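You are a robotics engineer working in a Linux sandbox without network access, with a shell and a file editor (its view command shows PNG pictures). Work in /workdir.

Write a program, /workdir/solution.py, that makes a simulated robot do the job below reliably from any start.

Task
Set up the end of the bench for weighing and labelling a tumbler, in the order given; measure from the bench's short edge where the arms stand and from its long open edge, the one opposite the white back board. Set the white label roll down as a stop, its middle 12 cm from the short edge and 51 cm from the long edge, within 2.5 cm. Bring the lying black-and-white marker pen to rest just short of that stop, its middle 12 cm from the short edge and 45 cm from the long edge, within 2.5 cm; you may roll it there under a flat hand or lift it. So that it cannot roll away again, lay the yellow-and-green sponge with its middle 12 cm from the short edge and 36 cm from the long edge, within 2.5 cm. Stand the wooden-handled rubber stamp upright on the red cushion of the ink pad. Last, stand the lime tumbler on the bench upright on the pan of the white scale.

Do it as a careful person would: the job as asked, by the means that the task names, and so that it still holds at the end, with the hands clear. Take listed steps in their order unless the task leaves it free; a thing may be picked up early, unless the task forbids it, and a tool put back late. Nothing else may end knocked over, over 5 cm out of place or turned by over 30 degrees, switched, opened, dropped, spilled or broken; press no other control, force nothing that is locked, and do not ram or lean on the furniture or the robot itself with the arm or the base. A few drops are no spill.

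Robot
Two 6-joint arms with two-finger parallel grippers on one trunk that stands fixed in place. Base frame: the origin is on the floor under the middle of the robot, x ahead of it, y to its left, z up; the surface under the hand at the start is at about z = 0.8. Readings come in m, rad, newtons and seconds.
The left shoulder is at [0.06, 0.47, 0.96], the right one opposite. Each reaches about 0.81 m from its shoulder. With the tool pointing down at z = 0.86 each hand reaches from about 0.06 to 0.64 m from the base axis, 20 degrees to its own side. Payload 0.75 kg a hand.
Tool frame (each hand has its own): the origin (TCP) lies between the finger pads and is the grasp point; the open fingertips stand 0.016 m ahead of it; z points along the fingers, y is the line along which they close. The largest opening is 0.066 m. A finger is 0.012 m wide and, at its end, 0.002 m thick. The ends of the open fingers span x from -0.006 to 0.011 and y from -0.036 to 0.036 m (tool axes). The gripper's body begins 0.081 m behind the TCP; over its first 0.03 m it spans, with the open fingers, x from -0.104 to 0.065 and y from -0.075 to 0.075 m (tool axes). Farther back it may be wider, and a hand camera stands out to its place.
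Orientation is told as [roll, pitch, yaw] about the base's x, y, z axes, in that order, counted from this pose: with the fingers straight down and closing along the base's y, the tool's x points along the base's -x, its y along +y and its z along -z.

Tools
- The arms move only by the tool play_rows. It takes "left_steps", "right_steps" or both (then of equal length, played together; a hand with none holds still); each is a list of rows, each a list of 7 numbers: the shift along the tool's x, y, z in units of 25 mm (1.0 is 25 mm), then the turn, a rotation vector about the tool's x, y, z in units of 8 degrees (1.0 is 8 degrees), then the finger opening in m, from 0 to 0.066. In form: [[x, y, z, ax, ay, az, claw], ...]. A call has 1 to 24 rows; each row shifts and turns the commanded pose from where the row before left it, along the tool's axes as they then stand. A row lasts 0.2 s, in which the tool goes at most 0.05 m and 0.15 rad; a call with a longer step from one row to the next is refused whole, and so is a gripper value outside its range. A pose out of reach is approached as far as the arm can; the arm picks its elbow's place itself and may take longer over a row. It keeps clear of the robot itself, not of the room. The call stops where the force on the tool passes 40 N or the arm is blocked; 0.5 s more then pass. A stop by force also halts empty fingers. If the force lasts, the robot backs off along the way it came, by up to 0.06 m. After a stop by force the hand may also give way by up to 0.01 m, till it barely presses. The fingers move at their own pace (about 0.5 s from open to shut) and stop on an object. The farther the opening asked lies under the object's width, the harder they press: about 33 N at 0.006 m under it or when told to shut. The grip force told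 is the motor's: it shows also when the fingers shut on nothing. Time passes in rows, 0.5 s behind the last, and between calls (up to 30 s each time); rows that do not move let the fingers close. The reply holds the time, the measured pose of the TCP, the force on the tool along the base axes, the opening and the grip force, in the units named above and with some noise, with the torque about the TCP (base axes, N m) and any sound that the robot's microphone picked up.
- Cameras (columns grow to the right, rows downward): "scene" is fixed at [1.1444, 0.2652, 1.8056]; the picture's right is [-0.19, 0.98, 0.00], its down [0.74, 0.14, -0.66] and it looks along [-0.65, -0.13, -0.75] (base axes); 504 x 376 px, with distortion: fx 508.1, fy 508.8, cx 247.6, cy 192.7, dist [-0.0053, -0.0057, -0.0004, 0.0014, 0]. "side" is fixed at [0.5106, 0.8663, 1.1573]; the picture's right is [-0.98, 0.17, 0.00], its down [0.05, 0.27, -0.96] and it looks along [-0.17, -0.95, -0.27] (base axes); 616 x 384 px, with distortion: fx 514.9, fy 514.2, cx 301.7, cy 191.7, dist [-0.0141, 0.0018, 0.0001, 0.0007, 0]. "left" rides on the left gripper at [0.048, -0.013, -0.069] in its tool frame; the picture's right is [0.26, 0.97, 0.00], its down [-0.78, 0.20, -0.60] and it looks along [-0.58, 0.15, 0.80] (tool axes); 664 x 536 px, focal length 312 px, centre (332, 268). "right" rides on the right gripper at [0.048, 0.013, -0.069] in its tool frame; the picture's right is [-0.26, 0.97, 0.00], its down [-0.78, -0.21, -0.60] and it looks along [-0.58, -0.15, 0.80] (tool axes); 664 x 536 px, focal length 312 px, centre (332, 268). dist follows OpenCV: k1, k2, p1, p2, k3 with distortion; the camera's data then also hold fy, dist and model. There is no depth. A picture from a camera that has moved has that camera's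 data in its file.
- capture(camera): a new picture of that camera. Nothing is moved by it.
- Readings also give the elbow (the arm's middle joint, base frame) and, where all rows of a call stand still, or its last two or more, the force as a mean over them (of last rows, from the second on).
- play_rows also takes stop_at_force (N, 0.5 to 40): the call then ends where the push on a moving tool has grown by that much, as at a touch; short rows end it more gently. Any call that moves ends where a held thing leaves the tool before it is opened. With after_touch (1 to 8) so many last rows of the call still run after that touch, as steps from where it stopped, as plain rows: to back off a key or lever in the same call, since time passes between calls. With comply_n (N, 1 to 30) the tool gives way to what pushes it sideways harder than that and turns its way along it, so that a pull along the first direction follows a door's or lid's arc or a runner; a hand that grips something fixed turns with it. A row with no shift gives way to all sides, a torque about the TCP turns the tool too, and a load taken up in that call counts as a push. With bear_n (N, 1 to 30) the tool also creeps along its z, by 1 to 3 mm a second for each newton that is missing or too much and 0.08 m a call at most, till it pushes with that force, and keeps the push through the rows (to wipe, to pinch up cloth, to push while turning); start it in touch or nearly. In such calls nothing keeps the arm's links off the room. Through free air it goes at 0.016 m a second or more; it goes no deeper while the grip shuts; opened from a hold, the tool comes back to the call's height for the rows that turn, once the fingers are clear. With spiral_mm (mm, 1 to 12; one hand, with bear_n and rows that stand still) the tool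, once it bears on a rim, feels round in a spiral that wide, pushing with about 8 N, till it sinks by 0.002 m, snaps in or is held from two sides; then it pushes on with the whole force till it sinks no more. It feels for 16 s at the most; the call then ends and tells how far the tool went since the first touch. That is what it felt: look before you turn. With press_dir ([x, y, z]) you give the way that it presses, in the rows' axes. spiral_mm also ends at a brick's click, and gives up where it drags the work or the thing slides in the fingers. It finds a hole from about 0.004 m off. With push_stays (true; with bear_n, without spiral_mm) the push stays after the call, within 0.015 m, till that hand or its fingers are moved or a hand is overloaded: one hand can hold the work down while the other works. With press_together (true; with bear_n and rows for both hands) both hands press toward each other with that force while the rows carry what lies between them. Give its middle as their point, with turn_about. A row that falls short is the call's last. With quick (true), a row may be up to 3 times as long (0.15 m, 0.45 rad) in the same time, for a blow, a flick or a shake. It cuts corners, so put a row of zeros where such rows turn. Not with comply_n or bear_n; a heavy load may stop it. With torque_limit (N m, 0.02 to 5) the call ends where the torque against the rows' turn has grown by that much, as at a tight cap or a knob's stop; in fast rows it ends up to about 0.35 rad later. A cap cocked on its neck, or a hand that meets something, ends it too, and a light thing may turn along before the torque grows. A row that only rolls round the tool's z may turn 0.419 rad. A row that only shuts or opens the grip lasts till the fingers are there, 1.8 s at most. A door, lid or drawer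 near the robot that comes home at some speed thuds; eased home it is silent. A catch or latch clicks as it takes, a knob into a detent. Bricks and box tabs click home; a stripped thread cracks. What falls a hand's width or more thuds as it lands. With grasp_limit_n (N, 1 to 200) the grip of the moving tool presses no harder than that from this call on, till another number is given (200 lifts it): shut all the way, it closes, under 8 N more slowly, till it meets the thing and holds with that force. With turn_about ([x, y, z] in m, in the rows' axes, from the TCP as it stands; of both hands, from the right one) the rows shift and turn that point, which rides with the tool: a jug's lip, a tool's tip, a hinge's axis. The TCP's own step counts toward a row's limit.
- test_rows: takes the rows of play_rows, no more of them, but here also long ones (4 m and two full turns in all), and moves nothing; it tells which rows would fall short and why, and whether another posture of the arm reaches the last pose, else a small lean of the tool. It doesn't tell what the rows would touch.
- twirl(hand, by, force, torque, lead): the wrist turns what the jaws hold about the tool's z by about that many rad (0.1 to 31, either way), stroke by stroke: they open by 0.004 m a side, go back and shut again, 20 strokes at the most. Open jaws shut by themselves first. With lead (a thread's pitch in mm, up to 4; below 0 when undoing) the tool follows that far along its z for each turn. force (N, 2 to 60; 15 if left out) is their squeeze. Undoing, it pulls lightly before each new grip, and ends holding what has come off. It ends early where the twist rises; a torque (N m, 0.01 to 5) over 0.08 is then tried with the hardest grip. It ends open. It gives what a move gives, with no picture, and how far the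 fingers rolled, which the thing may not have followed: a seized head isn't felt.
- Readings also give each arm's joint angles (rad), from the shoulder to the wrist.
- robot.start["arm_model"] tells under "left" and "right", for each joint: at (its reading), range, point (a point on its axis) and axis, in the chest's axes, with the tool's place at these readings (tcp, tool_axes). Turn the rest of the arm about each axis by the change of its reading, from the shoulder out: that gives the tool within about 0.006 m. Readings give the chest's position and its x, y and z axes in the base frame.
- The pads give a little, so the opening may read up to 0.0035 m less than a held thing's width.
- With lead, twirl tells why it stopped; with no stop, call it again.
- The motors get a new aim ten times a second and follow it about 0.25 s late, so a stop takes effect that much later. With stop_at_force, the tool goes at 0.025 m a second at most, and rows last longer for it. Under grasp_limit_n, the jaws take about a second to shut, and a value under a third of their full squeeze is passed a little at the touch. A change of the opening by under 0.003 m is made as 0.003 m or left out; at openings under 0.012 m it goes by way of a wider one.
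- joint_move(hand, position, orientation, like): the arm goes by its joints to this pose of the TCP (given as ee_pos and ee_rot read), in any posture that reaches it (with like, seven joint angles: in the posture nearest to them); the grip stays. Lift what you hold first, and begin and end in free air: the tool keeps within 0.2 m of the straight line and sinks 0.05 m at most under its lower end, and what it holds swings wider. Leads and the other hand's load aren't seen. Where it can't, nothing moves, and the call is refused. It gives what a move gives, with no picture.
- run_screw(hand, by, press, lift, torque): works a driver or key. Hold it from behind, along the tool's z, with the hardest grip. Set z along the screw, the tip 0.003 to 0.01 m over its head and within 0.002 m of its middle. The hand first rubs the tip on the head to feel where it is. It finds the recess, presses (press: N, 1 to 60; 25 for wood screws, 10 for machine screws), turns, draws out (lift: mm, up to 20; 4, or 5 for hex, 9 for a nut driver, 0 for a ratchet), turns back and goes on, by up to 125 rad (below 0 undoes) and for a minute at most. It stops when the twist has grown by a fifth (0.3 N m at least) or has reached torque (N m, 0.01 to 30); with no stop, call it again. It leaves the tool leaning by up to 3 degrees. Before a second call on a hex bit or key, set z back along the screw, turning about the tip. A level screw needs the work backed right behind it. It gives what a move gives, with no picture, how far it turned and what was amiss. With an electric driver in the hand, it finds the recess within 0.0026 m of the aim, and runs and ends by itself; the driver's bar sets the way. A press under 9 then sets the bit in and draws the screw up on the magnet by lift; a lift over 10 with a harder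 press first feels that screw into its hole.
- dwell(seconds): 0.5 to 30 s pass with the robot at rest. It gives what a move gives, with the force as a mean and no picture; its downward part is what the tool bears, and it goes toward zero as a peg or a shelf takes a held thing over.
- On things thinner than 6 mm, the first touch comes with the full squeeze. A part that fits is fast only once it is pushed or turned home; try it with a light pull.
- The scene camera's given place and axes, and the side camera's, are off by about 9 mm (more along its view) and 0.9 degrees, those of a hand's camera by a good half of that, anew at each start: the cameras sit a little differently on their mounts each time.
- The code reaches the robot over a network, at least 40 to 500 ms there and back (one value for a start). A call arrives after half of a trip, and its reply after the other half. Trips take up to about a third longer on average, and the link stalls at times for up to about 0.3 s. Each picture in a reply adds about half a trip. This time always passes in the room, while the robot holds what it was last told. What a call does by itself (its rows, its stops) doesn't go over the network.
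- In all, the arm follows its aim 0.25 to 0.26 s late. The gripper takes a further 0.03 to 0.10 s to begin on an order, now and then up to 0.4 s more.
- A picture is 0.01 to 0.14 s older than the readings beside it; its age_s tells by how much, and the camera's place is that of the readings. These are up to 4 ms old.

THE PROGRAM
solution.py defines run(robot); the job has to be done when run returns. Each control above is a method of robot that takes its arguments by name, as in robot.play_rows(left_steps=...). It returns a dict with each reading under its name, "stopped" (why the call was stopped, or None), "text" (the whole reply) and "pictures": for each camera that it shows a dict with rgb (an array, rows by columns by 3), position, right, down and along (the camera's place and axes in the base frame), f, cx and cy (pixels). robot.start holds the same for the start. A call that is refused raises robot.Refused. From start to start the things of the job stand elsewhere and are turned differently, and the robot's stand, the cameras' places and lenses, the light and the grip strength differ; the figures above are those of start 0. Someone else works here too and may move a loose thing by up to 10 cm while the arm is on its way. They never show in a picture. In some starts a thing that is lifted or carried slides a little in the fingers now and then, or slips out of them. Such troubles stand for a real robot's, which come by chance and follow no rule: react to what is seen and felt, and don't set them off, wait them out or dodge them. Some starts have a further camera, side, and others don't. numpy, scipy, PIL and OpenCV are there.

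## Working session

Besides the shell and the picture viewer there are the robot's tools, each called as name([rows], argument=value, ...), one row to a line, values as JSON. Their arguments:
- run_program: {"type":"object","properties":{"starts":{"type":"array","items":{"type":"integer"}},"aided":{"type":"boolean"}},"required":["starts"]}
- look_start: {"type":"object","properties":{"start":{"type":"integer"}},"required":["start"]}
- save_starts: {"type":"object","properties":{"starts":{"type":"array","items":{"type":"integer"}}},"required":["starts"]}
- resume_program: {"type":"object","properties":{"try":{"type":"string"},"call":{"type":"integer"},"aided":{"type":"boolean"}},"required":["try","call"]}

Start 0 reads:
clock: 0.0
left_ee_pos: [0.2904, 0.2034, 1.1127]
left_ee_rot: [0.007, 0.007, -0.002]
left_contact_force: [0.2, 0.6, 0.1]
left_torque: [0.02, 0.01, 0.02]
left_opening: 0.0659
left_gripper_force: 0.1
left_joint angles: [0.857, -0.002, 0.0, 1.398, 0.0, 1.756, 0.855]
left_elbow: [0.0989, 0.426, 1.2601]
right_ee_pos: [0.3475, -0.0671, 1.02]
right_ee_rot: [-0.012, 0.007, 0.0]
right_contact_force: [-1.3, 0.7, -0.1]
right_torque: [0.02, -0.04, 0.03]
right_opening: 0.0659
right_gripper_force: 0.0
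right_joint angles: [0.951, 0.513, 0.0, 0.967, 0.0, 1.676, 0.949]
right_elbow: [0.1759, -0.3081, 1.192]
chest position: [0.0, 0.0002, 0.9601]
chest axes: [[1.0, -0.0002, 0.0], [0.0002, 1.0, 0.0], [0.0, 0.0, 1.0]]
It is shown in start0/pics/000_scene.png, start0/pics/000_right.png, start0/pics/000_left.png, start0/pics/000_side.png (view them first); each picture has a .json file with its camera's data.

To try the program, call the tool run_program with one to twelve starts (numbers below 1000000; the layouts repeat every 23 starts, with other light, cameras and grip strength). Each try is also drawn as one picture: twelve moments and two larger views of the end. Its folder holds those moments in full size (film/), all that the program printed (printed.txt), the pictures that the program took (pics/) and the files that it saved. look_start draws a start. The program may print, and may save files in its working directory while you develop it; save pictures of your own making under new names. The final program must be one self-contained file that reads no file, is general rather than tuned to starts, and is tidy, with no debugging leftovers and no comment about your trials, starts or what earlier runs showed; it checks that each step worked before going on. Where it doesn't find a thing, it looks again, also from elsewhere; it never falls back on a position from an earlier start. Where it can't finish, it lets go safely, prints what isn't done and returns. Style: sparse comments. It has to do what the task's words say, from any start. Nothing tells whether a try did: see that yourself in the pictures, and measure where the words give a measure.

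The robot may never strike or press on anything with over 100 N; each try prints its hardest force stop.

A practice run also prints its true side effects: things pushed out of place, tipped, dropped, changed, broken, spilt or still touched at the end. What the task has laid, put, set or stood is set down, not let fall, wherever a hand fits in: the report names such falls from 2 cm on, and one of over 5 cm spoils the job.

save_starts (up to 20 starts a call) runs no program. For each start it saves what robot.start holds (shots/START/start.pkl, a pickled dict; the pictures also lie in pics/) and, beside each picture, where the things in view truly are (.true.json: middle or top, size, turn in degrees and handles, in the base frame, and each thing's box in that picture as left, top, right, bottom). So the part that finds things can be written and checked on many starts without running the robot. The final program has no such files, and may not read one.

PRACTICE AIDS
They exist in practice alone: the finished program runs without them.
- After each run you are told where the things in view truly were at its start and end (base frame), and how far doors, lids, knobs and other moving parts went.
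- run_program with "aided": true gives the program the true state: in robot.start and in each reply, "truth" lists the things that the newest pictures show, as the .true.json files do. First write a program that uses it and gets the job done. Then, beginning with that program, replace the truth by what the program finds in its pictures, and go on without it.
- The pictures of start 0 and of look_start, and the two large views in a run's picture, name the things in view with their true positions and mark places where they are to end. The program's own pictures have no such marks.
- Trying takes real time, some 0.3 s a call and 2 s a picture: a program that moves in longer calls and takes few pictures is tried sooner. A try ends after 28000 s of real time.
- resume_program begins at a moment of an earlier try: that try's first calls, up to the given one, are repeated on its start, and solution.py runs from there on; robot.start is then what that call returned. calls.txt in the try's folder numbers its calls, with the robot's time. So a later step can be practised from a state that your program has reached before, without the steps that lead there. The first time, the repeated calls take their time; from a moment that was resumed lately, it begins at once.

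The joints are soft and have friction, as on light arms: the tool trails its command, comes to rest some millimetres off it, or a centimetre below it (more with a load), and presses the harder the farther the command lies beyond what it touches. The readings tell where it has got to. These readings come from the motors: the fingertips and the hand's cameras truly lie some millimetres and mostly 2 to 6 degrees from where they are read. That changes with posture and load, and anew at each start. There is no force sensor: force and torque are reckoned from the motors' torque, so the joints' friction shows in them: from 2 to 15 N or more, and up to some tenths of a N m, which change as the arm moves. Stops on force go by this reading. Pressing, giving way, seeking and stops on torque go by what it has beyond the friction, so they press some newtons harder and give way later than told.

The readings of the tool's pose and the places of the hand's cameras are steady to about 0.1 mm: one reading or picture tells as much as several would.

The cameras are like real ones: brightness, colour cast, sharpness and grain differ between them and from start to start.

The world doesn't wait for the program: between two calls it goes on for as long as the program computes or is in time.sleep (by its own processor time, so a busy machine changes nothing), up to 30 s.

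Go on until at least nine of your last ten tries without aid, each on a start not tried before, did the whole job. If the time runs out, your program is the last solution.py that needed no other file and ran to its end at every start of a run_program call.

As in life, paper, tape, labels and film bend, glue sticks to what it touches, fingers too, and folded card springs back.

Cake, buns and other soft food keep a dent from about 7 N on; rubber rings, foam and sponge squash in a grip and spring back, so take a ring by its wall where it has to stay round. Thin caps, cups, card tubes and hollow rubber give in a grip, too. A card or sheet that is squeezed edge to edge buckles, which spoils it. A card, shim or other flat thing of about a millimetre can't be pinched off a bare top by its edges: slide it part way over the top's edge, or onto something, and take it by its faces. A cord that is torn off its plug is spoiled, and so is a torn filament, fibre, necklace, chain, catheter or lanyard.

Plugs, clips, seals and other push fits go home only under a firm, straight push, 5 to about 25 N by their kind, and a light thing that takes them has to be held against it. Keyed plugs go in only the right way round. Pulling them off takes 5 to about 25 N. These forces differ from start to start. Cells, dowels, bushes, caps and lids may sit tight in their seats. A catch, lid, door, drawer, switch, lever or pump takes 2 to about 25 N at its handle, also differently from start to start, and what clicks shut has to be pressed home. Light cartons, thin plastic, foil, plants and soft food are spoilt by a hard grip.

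```bash
cd /workdir; ls -laR . | head -60; nproc; python3 -c "import cv2, scipy, numpy; print(cv2.__version__, scipy.__version__, numpy.__version__)"; python3 --version; for f in start0/pics/*.json; do echo $f; cat $f; echo; done
```

```text
.:
total 16
drwxr-xr-x  4 agent agent 4096 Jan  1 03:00 .
drwxr-xr-x 22 root  root  4096 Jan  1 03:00 ..
drwxr-xr-x  2 agent agent 4096 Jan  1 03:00 pics
drwxr-xr-x  3 agent agent 4096 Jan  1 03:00 start0

./pics:
total 8
drwxr-xr-x 2 agent agent 4096 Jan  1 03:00 .
drwxr-xr-x 4 agent agent 4096 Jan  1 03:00 ..

./start0:
total 12
drwxr-xr-x 3 agent agent 4096 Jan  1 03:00 .
drwxr-xr-x 4 agent agent 4096 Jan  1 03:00 ..
drwxr-xr-x 2 agent agent 4096 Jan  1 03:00 pics

./start0/pics:
total 1528
drwxr-xr-x 2 agent agent   4096 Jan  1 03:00 .
drwxr-xr-x 3 agent agent   4096 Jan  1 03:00 ..
-rw-r--r-- 1 agent agent    194 Jan  1  1970 000_left.json
-rw-r--r-- 1 agent agent 480988 Jan  1  1970 000_left.png
-rw-r--r-- 1 agent agent    198 Jan  1  1970 000_right.json
-rw-r--r-- 1 agent agent 442628 Jan  1  1970 000_right.png
-rw-r--r-- 1 agent agent    275 Jan  1  1970 000_scene.json
-rw-r--r-- 1 agent agent 296469 Jan  1  1970 000_scene.png
-rw-r--r-- 1 agent agent    276 Jan  1  1970 000_side.json
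-rw-r--r-- 1 agent agent 310413 Jan  1  1970 000_side.png
2
4.12.0 1.16.1 2.3.5
Python 3.13.15
start0/pics/000_left.json
{"position": [0.2426, 0.1899, 1.182], "right": [-0.2524, 0.9676, 0.009], "down": [0.78, 0.1979, 0.5935], "along": [0.5725, 0.1569, -0.8048], "f": 312.4, "cx": 332.0, "cy": 268.0, "age_s": 0.117}
start0/pics/000_right.json
{"position": [0.3, -0.0534, 1.0891], "right": [0.2568, 0.9664, -0.0128], "down": [0.7799, -0.1994, 0.5934], "along": [0.5708, -0.1623, -0.8048], "f": 312.4, "cx": 332.0, "cy": 268.0, "age_s": 0.128}
start0/pics/000_scene.json
{"position": [1.1444, 0.2652, 1.8056], "right": [-0.19, 0.9818, 0.0], "down": [0.7387, 0.143, -0.6587], "along": [-0.6467, -0.1252, -0.7524], "f": 508.1, "cx": 247.6, "cy": 192.7, "fy": 508.8, "dist": [-0.0053, -0.0057, -0.0004, 0.0014, 0], "model": "radial", "age_s": 0.119}
start0/pics/000_side.json
{"position": [0.5106, 0.8663, 1.1573], "right": [-0.9846, 0.1749, 0.0], "down": [0.0472, 0.2657, -0.9629], "along": [-0.1684, -0.9481, -0.2699], "f": 514.9, "cx": 301.7, "cy": 191.7, "fy": 514.2, "dist": [-0.0141, 0.0018, 0.0001, 0.0007, 0], "model": "radial", "age_s": 0.112}
```

View /workdir/start0/pics/000_scene.png

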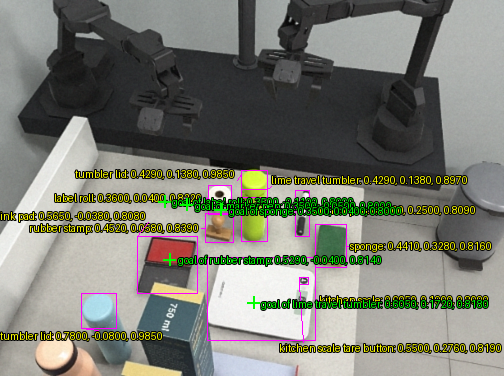

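View /workdir/start0/pics/000_right.png

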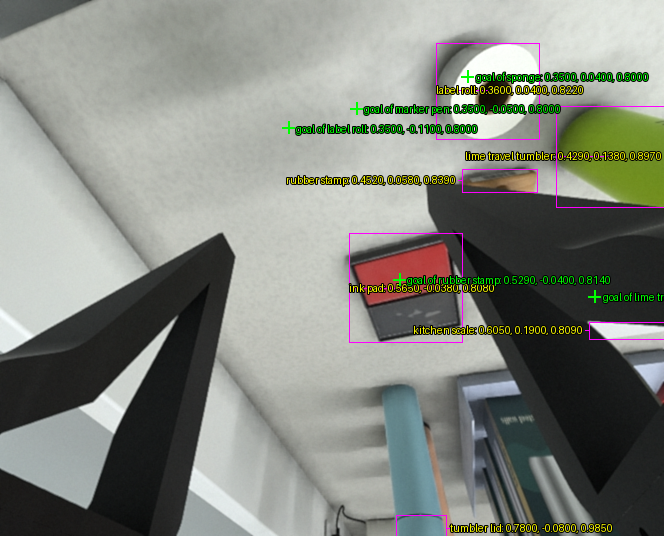

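View /workdir/start0/pics/000_left.png

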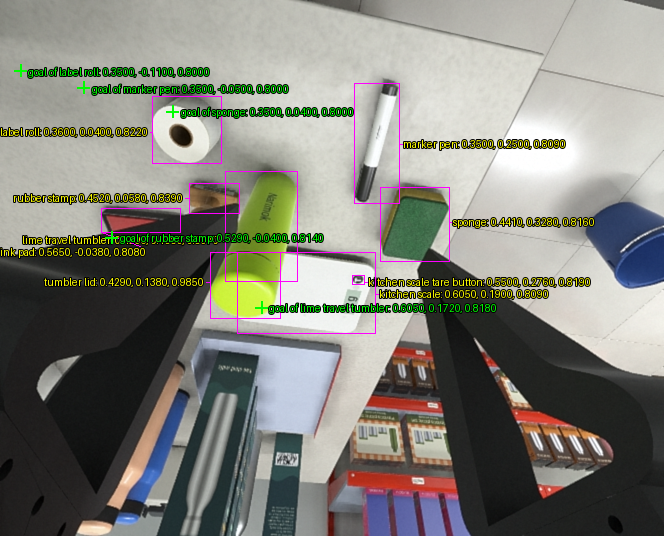

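View /workdir/start0/pics/000_side.png

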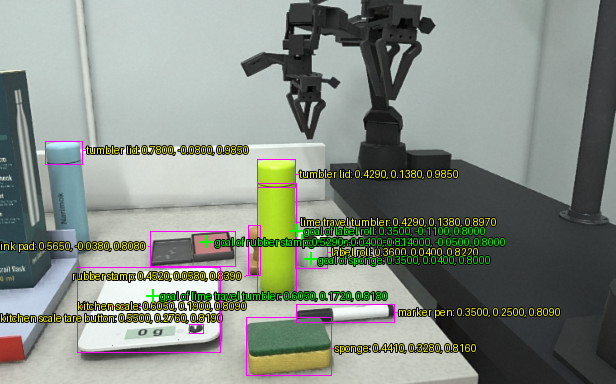

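save_starts(starts=[0,1,2,3,4,5,6,7,8,9,10,11,12,13,14,15,16,17,18,19])

```text
shots/0: start.pkl, pics/000_scene.true.json, pics/000_right.true.json, pics/000_left.true.json, pics/000_side.true.json
shots/1: start.pkl, pics/000_scene.true.json, pics/000_right.true.json, pics/000_left.true.json, pics/000_side.true.json
shots/2: start.pkl, pics/000_scene.true.json, pics/000_right.true.json, pics/000_left.true.json, pics/000_side.true.json
shots/3: start.pkl, pics/000_scene.true.json, pics/000_right.true.json, pics/000_left.true.json, pics/000_side.true.json
shots/4: start.pkl, pics/000_scene.true.json, pics/000_right.true.json, pics/000_left.true.json, pics/000_side.true.json
shots/5: start.pkl, pics/000_scene.true.json, pics/000_right.true.json, pics/000_left.true.json, pics/000_side.true.json
shots/6: start.pkl, pics/000_scene.true.json, pics/000_right.true.json, pics/000_left.true.json, pics/000_side.true.json
shots/7: start.pkl, pics/000_scene.true.json, pics/000_right.true.json, pics/000_left.true.json, pics/000_side.true.json
shots/8: start.pkl, pics/000_scene.true.json, pics/000_right.true.json, pics/000_left.true.json, pics/000_side.true.json
shots/9: start.pkl, pics/000_scene.true.json, pics/000_right.true.json, pics/000_left.true.json, pics/000_side.true.json
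shots/10: start.pkl, pics/000_scene.true.json, pics/000_right.true.json, pics/000_left.true.json, pics/000_side.true.json
shots/11: start.pkl, pics/000_scene.true.json, pics/000_right.true.json, pics/000_left.true.json, pics/000_side.true.json
shots/12: start.pkl, pics/000_scene.true.json, pics/000_right.true.json, pics/000_left.true.json, pics/000_side.true.json
shots/13: start.pkl, pics/000_scene.true.json, pics/000_right.true.json, pics/000_left.true.json, pics/000_side.true.json
shots/14: start.pkl, pics/000_scene.true.json, pics/000_right.true.json, pics/000_left.true.json, pics/000_side.true.json
shots/15: start.pkl, pics/000_scene.true.json, pics/000_right.true.json, pics/000_left.true.json, pics/000_side.true.json
shots/16: start.pkl, pics/000_scene.true.json, pics/000_right.true.json, pics/000_left.true.json, pics/000_side.true.json
shots/17: start.pkl, pics/000_scene.true.json, pics/000_right.true.json, pics/000_left.true.json, pics/000_side.true.json
shots/18: start.pkl, pics/000_scene.true.json, pics/000_right.true.json, pics/000_left.true.json, pics/000_side.true.json
shots/19: start.pkl, pics/000_scene.true.json, pics/000_right.true.json, pics/000_left.true.json, pics/000_side.true.json
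```

```bash
cd /workdir; ls shots/0 shots/0/pics shots/1/pics; cat shots/0/pics/000_scene.true.json; echo; python3 -c "
import pickle
d=pickle.load(open('shots/0/start.pkl','rb'))
for k,v in d.items():
    if k=='pictures':
        for c,p in v.items(): print(c,{a:(b if a!='rgb' else b.shape) for a,b in p.items()})
    else: print(k,repr(v))
"
```

```text
shots/0:
pics
start.pkl

shots/0/pics:
000_left.json
000_left.png
000_left.true.json
000_right.json
000_right.png
000_right.true.json
000_scene.json
000_scene.png
000_scene.true.json
000_side.json
000_side.png
000_side.true.json

shots/1/pics:
000_left.json
000_left.png
000_left.true.json
000_right.json
000_right.png
000_right.true.json
000_scene.json
000_scene.png
000_scene.true.json
000_side.json
000_side.png
000_side.true.json
{"time_s": 0.0, "things": [{"name": "label roll", "centre": [0.36, 0.04, 0.822], "size": [0.058, 0.058, 0.044], "yaw": 33.0, "tilt": 0, "foot_top_z": [0.8, 0.844], "box": [208, 185, 231, 214]}, {"name": "marker pen", "centre": [0.35, 0.25, 0.809], "size": [0.135, 0.02, 0.018], "yaw": 0.0, "tilt": 0, "foot_top_z": [0.8, 0.818], "box": [295, 190, 309, 236]}, {"name": "sponge", "centre": [0.441, 0.328, 0.816], "corners": [[0.486, 0.298, 0.829], [0.486, 0.358, 0.803], [0.396, 0.358, 0.803], [0.396, 0.298, 0.803]], "top_z": 0.832, "box": [315, 224, 346, 267]}, {"name": "rubber stamp", "centre": [0.452, 0.058, 0.839], "size": [0.062, 0.032, 0.078], "yaw": -94.0, "tilt": 0, "foot_top_z": [0.8, 0.878], "handles": [[0.452, 0.058, 0.861]], "box": [205, 213, 233, 242]}, {"name": "ink pad", "top": [0.529, -0.04, 0.814], "size": [0.096, 0.058], "yaw": -87.0}, {"name": "lime travel tumbler", "centre": [0.429, 0.138, 0.897], "size": [0.056, 0.056, 0.194], "yaw": -86.0, "tilt": 0, "foot_top_z": [0.8, 0.994],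 "box": [241, 189, 267, 241]}, {"name": "kitchen scale pan", "top": [0.605, 0.172, 0.818], "size": [0.146, 0.14], "yaw": 180.0}, {"name": "tumbler lid", "centre": [0.429, 0.138, 0.985], "size": [0.056, 0.056, 0.029], "yaw": -86.0, "tilt": 0, "foot_top_z": [0.971, 1.0], "box": [241, 170, 267, 197]}, {"name": "ink pad", "centre": [0.565, -0.038, 0.808], "size": [0.11, 0.144, 0.016], "yaw": -87.0, "tilt": 0, "foot_top_z": [0.8, 0.816], "box": [137, 236, 197, 293]}, {"name": "kitchen scale tare button", "centre": [0.55, 0.276, 0.819], "handles": [[0.55, 0.276, 0.821]], "moves": "slides", "axis": [0.0, 0.0, -1.0], "now": -0.0, "shut_open": [0.0, 0.002], "box": [299, 277, 308, 284]}, {"name": "kitchen scale", "centre": [0.605, 0.19, 0.809], "size": [0.17, 0.22, 0.018], "yaw": 180.0, "tilt": 0, "foot_top_z": [0.8, 0.818], "box": [207, 257, 315, 340]}, {"name": "tumbler lid", "centre": [0.78, -0.08, 0.985], "size": [0.056, 0.056, 0.029], "yaw": 180.0, "tilt": 0, "foot_top_z": [0.971, 1.0], "box": [81, 293, 116, 328]}]}
stopped None
text 'clock: 0.0\nleft_ee_pos: [0.2904, 0.2034, 1.1127]\nleft_ee_rot: [0.007, 0.007, -0.002]\nleft_contact_force: [0.2, 0.6, 0.1]\nleft_torque: [0.02, 0.01, 0.02]\nleft_opening: 0.0659\nleft_gripper_force: 0.1\nleft_joint angles: [0.857, -0.002, 0.0, 1.398, 0.0, 1.756, 0.855]\nleft_elbow: [0.0989, 0.426, 1.2601]\nright_ee_pos: [0.3475, -0.0671, 1.02]\nright_ee_rot: [-0.012, 0.007, 0.0]\nright_contact_force: [-1.3, 0.7, -0.1]\nright_torque: [0.02, -0.04, 0.03]\nright_opening: 0.0659\nright_gripper_force: 0.0\nright_joint angles: [0.951, 0.513, 0.0, 0.967, 0.0, 1.676, 0.949]\nright_elbow: [0.1759, -0.3081, 1.192]\nchest position: [0.0, 0.0002, 0.9601]\nchest axes: [[1.0, -0.0002, 0.0], [0.0002, 1.0, 0.0], [0.0, 0.0, 1.0]]'
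clock 0.0
left_ee_pos [0.2904, 0.2034, 1.1127]
left_ee_rot [0.007, 0.007, -0.002]
left_contact_force [0.2, 0.6, 0.1]
left_torque [0.02, 0.01, 0.02]
left_opening 0.0659
left_gripper_force 0.1
left_joint angles [0.857, -0.002, 0.0, 1.398, 0.0, 1.756, 0.855]
left_elbow [0.0989, 0.426, 1.2601]
right_ee_pos [0.3475, -0.0671, 1.02]
right_ee_rot [-0.012, 0.007, 0.0]
right_contact_force [-1.3, 0.7, -0.1]
right_torque [0.02, -0.04, 0.03]
right_opening 0.0659
right_gripper_force 0.0
right_joint angles [0.951, 0.513, 0.0, 0.967, 0.0, 1.676, 0.949]
right_elbow [0.1759, -0.3081, 1.192]
chest position [0.0, 0.0002, 0.9601]
chest axes [[1.0, -0.0002, 0.0], [0.0002, 1.0, 0.0], [0.0, 0.0, 1.0]]
scene {'position': array([1.1444, 0.2652, 1.8056]), 'right': array([-0.19  ,  0.9818,  0.    ]), 'down': array([ 0.7387,  0.143 , -0.6587]), 'along': array([-0.6467, -0.1252, -0.7524]), 'f': 508.1, 'cx': 247.6, 'cy': 192.7, 'fy': 508.8, 'dist': array([-0.0053, -0.0057, -0.0004,  0.0014,  0.    ]), 'model': 'radial', 'age_s': 0.119, 'rgb': (376, 504, 3)}
right {'position': array([ 0.3   , -0.0534,  1.0891]), 'right': array([ 0.2568,  0.9664, -0.0128]), 'down': array([ 0.7799, -0.1994,  0.5934]), 'along': array([ 0.5708, -0.1623, -0.8048]), 'f': 312.4, 'cx': 332.0, 'cy': 268.0, 'age_s': 0.128, 'rgb': (536, 664, 3)}
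left {'position': array([0.2426, 0.1899, 1.182 ]), 'right': array([-0.2524,  0.9676,  0.009 ]), 'down': array([0.78  , 0.1979, 0.5935]), 'along': array([ 0.5725,  0.1569, -0.8048]), 'f': 312.4, 'cx': 332.0, 'cy': 268.0, 'age_s': 0.117, 'rgb': (536, 664, 3)}
side {'position': array([0.5106, 0.8663, 1.1573]), 'right': array([-0.9846,  0.1749,  0.    ]), 'down': array([ 0.0472,  0.2657, -0.9629]), 'along': array([-0.1684, -0.9481, -0.2699]), 'f': 514.9, 'cx': 301.7, 'cy': 191.7, 'fy': 514.2, 'dist': array([-0.0141,  0.0018,  0.0001,  0.0007,  0.    ]), 'model': 'radial', 'age_s': 0.112, 'rgb': (384, 616, 3)}
arm_model {'left': {'at': [0.85783, -0.00262, 0.00017, 1.39783, 0.0007, 1.7565, 0.85521], 'range': [[-3.05433, 3.05433], [-1.81514, 1.22173], [0.0, 0.0], [0.03491, 3.10669], [-3.05433, 3.05433], [-1.8326, 2.19911], [-3.05433, 3.05433]], 'point': [[0.06, 0.47, -0.0481], [0.06, 0.47, 0.0], [0.06, 0.47, 0.0], [0.0984, 0.4255, 0.3002], [0.2273, 0.2766, 0.3351], [0.2917, 0.2021, 0.3526], [0.2909, 0.2029, 0.2478]], 'axis': [[0.0, 0.0, -1.0], [0.7564, 0.6541, 0.0], [0.0, 0.0, 0.0], [0.7564, 0.6541, 0.0], [-0.644, 0.7448, -0.1747], [0.7565, 0.654, -0.0007], [0.0072, -0.0073, 0.9999]], 'slides': [False, False, False, False, False, False, False], 'tcp': [0.2903, 0.2036, 0.1528], 'tool_axes': [[-1.0, 0.0019, 0.0064], [0.002, 1.0, 0.0073], [-0.0064, 0.0073, -1.0]]}, 'right': {'at': [0.95103, 0.51225, 0.0, 0.96744, 0.00035, 1.67604, 0.94928], 'range': [[-3.05433, 3.05433], [-1.81514, 1.22173], [0.0, 0.0], [0.03491, 3.10669], [-3.05433, 3.05433], [-1.8326, 2.19911], [-3.05433, 3.05433]], 'point': [[0.06, -0.47, -0.048], [0.06, -0.47, 0.0], [0.06, -0.47, 0.0], [0.1756, -0.3081, 0.2323], [0.2913, -0.1459, 0.2505], [0.3491, -0.0649, 0.2596], [0.3482, -0.0661, 0.1549]], 'axis': [[0.0, 0.0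, 1.0], [-0.814, 0.5809, 0.0], [0.0, 0.0, 0.0], [-0.814, 0.5809, 0.0], [0.5785, 0.8106, 0.091], [-0.814, 0.5809, 0.0003], [-0.0085, -0.0114, -0.9999]], 'slides': [False, False, False, False, False, False, False], 'tcp': [0.3475, -0.0672, 0.0599], 'tool_axes': [[-1.0, -0.0009, 0.0077], [-0.0009, 0.9999, -0.0114], [-0.0077, -0.0114, -0.9999]]}}
```

save_starts(starts=[20,21,22,23,24,25,26,27,28,29,30,31,32,33,34,35,36,37,38,39])

```text
shots/20: start.pkl, pics/000_scene.true.json, pics/000_right.true.json, pics/000_left.true.json, pics/000_side.true.json
shots/21: start.pkl, pics/000_scene.true.json, pics/000_right.true.json, pics/000_left.true.json, pics/000_side.true.json
shots/22: start.pkl, pics/000_scene.true.json, pics/000_right.true.json, pics/000_left.true.json, pics/000_side.true.json
shots/23: start.pkl, pics/000_scene.true.json, pics/000_right.true.json, pics/000_left.true.json, pics/000_side.true.json
shots/24: start.pkl, pics/000_scene.true.json, pics/000_right.true.json, pics/000_left.true.json, pics/000_side.true.json
shots/25: start.pkl, pics/000_scene.true.json, pics/000_right.true.json, pics/000_left.true.json, pics/000_side.true.json
shots/26: start.pkl, pics/000_scene.true.json, pics/000_right.true.json, pics/000_left.true.json, pics/000_side.true.json
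shots/27: start.pkl, pics/000_scene.true.json, pics/000_right.true.json, pics/000_left.true.json, pics/000_side.true.json
shots/28: start.pkl, pics/000_scene.true.json, pics/000_right.true.json, pics/000_left.true.json, pics/000_side.true.json
shots/29: start.pkl, pics/000_scene.true.json, pics/000_right.true.json, pics/000_left.true.json, pics/000_side.true.json
shots/30: start.pkl, pics/000_scene.true.json, pics/000_right.true.json, pics/000_left.true.json, pics/000_side.true.json
shots/31: start.pkl, pics/000_scene.true.json, pics/000_right.true.json, pics/000_left.true.json, pics/000_side.true.json
shots/32: start.pkl, pics/000_scene.true.json, pics/000_right.true.json, pics/000_left.true.json, pics/000_side.true.json
shots/33: start.pkl, pics/000_scene.true.json, pics/000_right.true.json, pics/000_left.true.json, pics/000_side.true.json
shots/34: start.pkl, pics/000_scene.true.json, pics/000_right.true.json, pics/000_left.true.json, pics/000_side.true.json
shots/35: start.pkl, pics/000_scene.true.json, pics/000_right.true.json, pics/000_left.true.json, pics/000_side.true.json
shots/36: start.pkl, pics/000_scene.true.json, pics/000_right.true.json, pics/000_left.true.json, pics/000_side.true.json
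shots/37: start.pkl, pics/000_scene.true.json, pics/000_right.true.json, pics/000_left.true.json, pics/000_side.true.json
shots/38: start.pkl, pics/000_scene.true.json, pics/000_right.true.json, pics/000_left.true.json, pics/000_side.true.json
shots/39: start.pkl, pics/000_scene.true.json, pics/000_right.true.json, pics/000_left.true.json, pics/000_side.true.json
```

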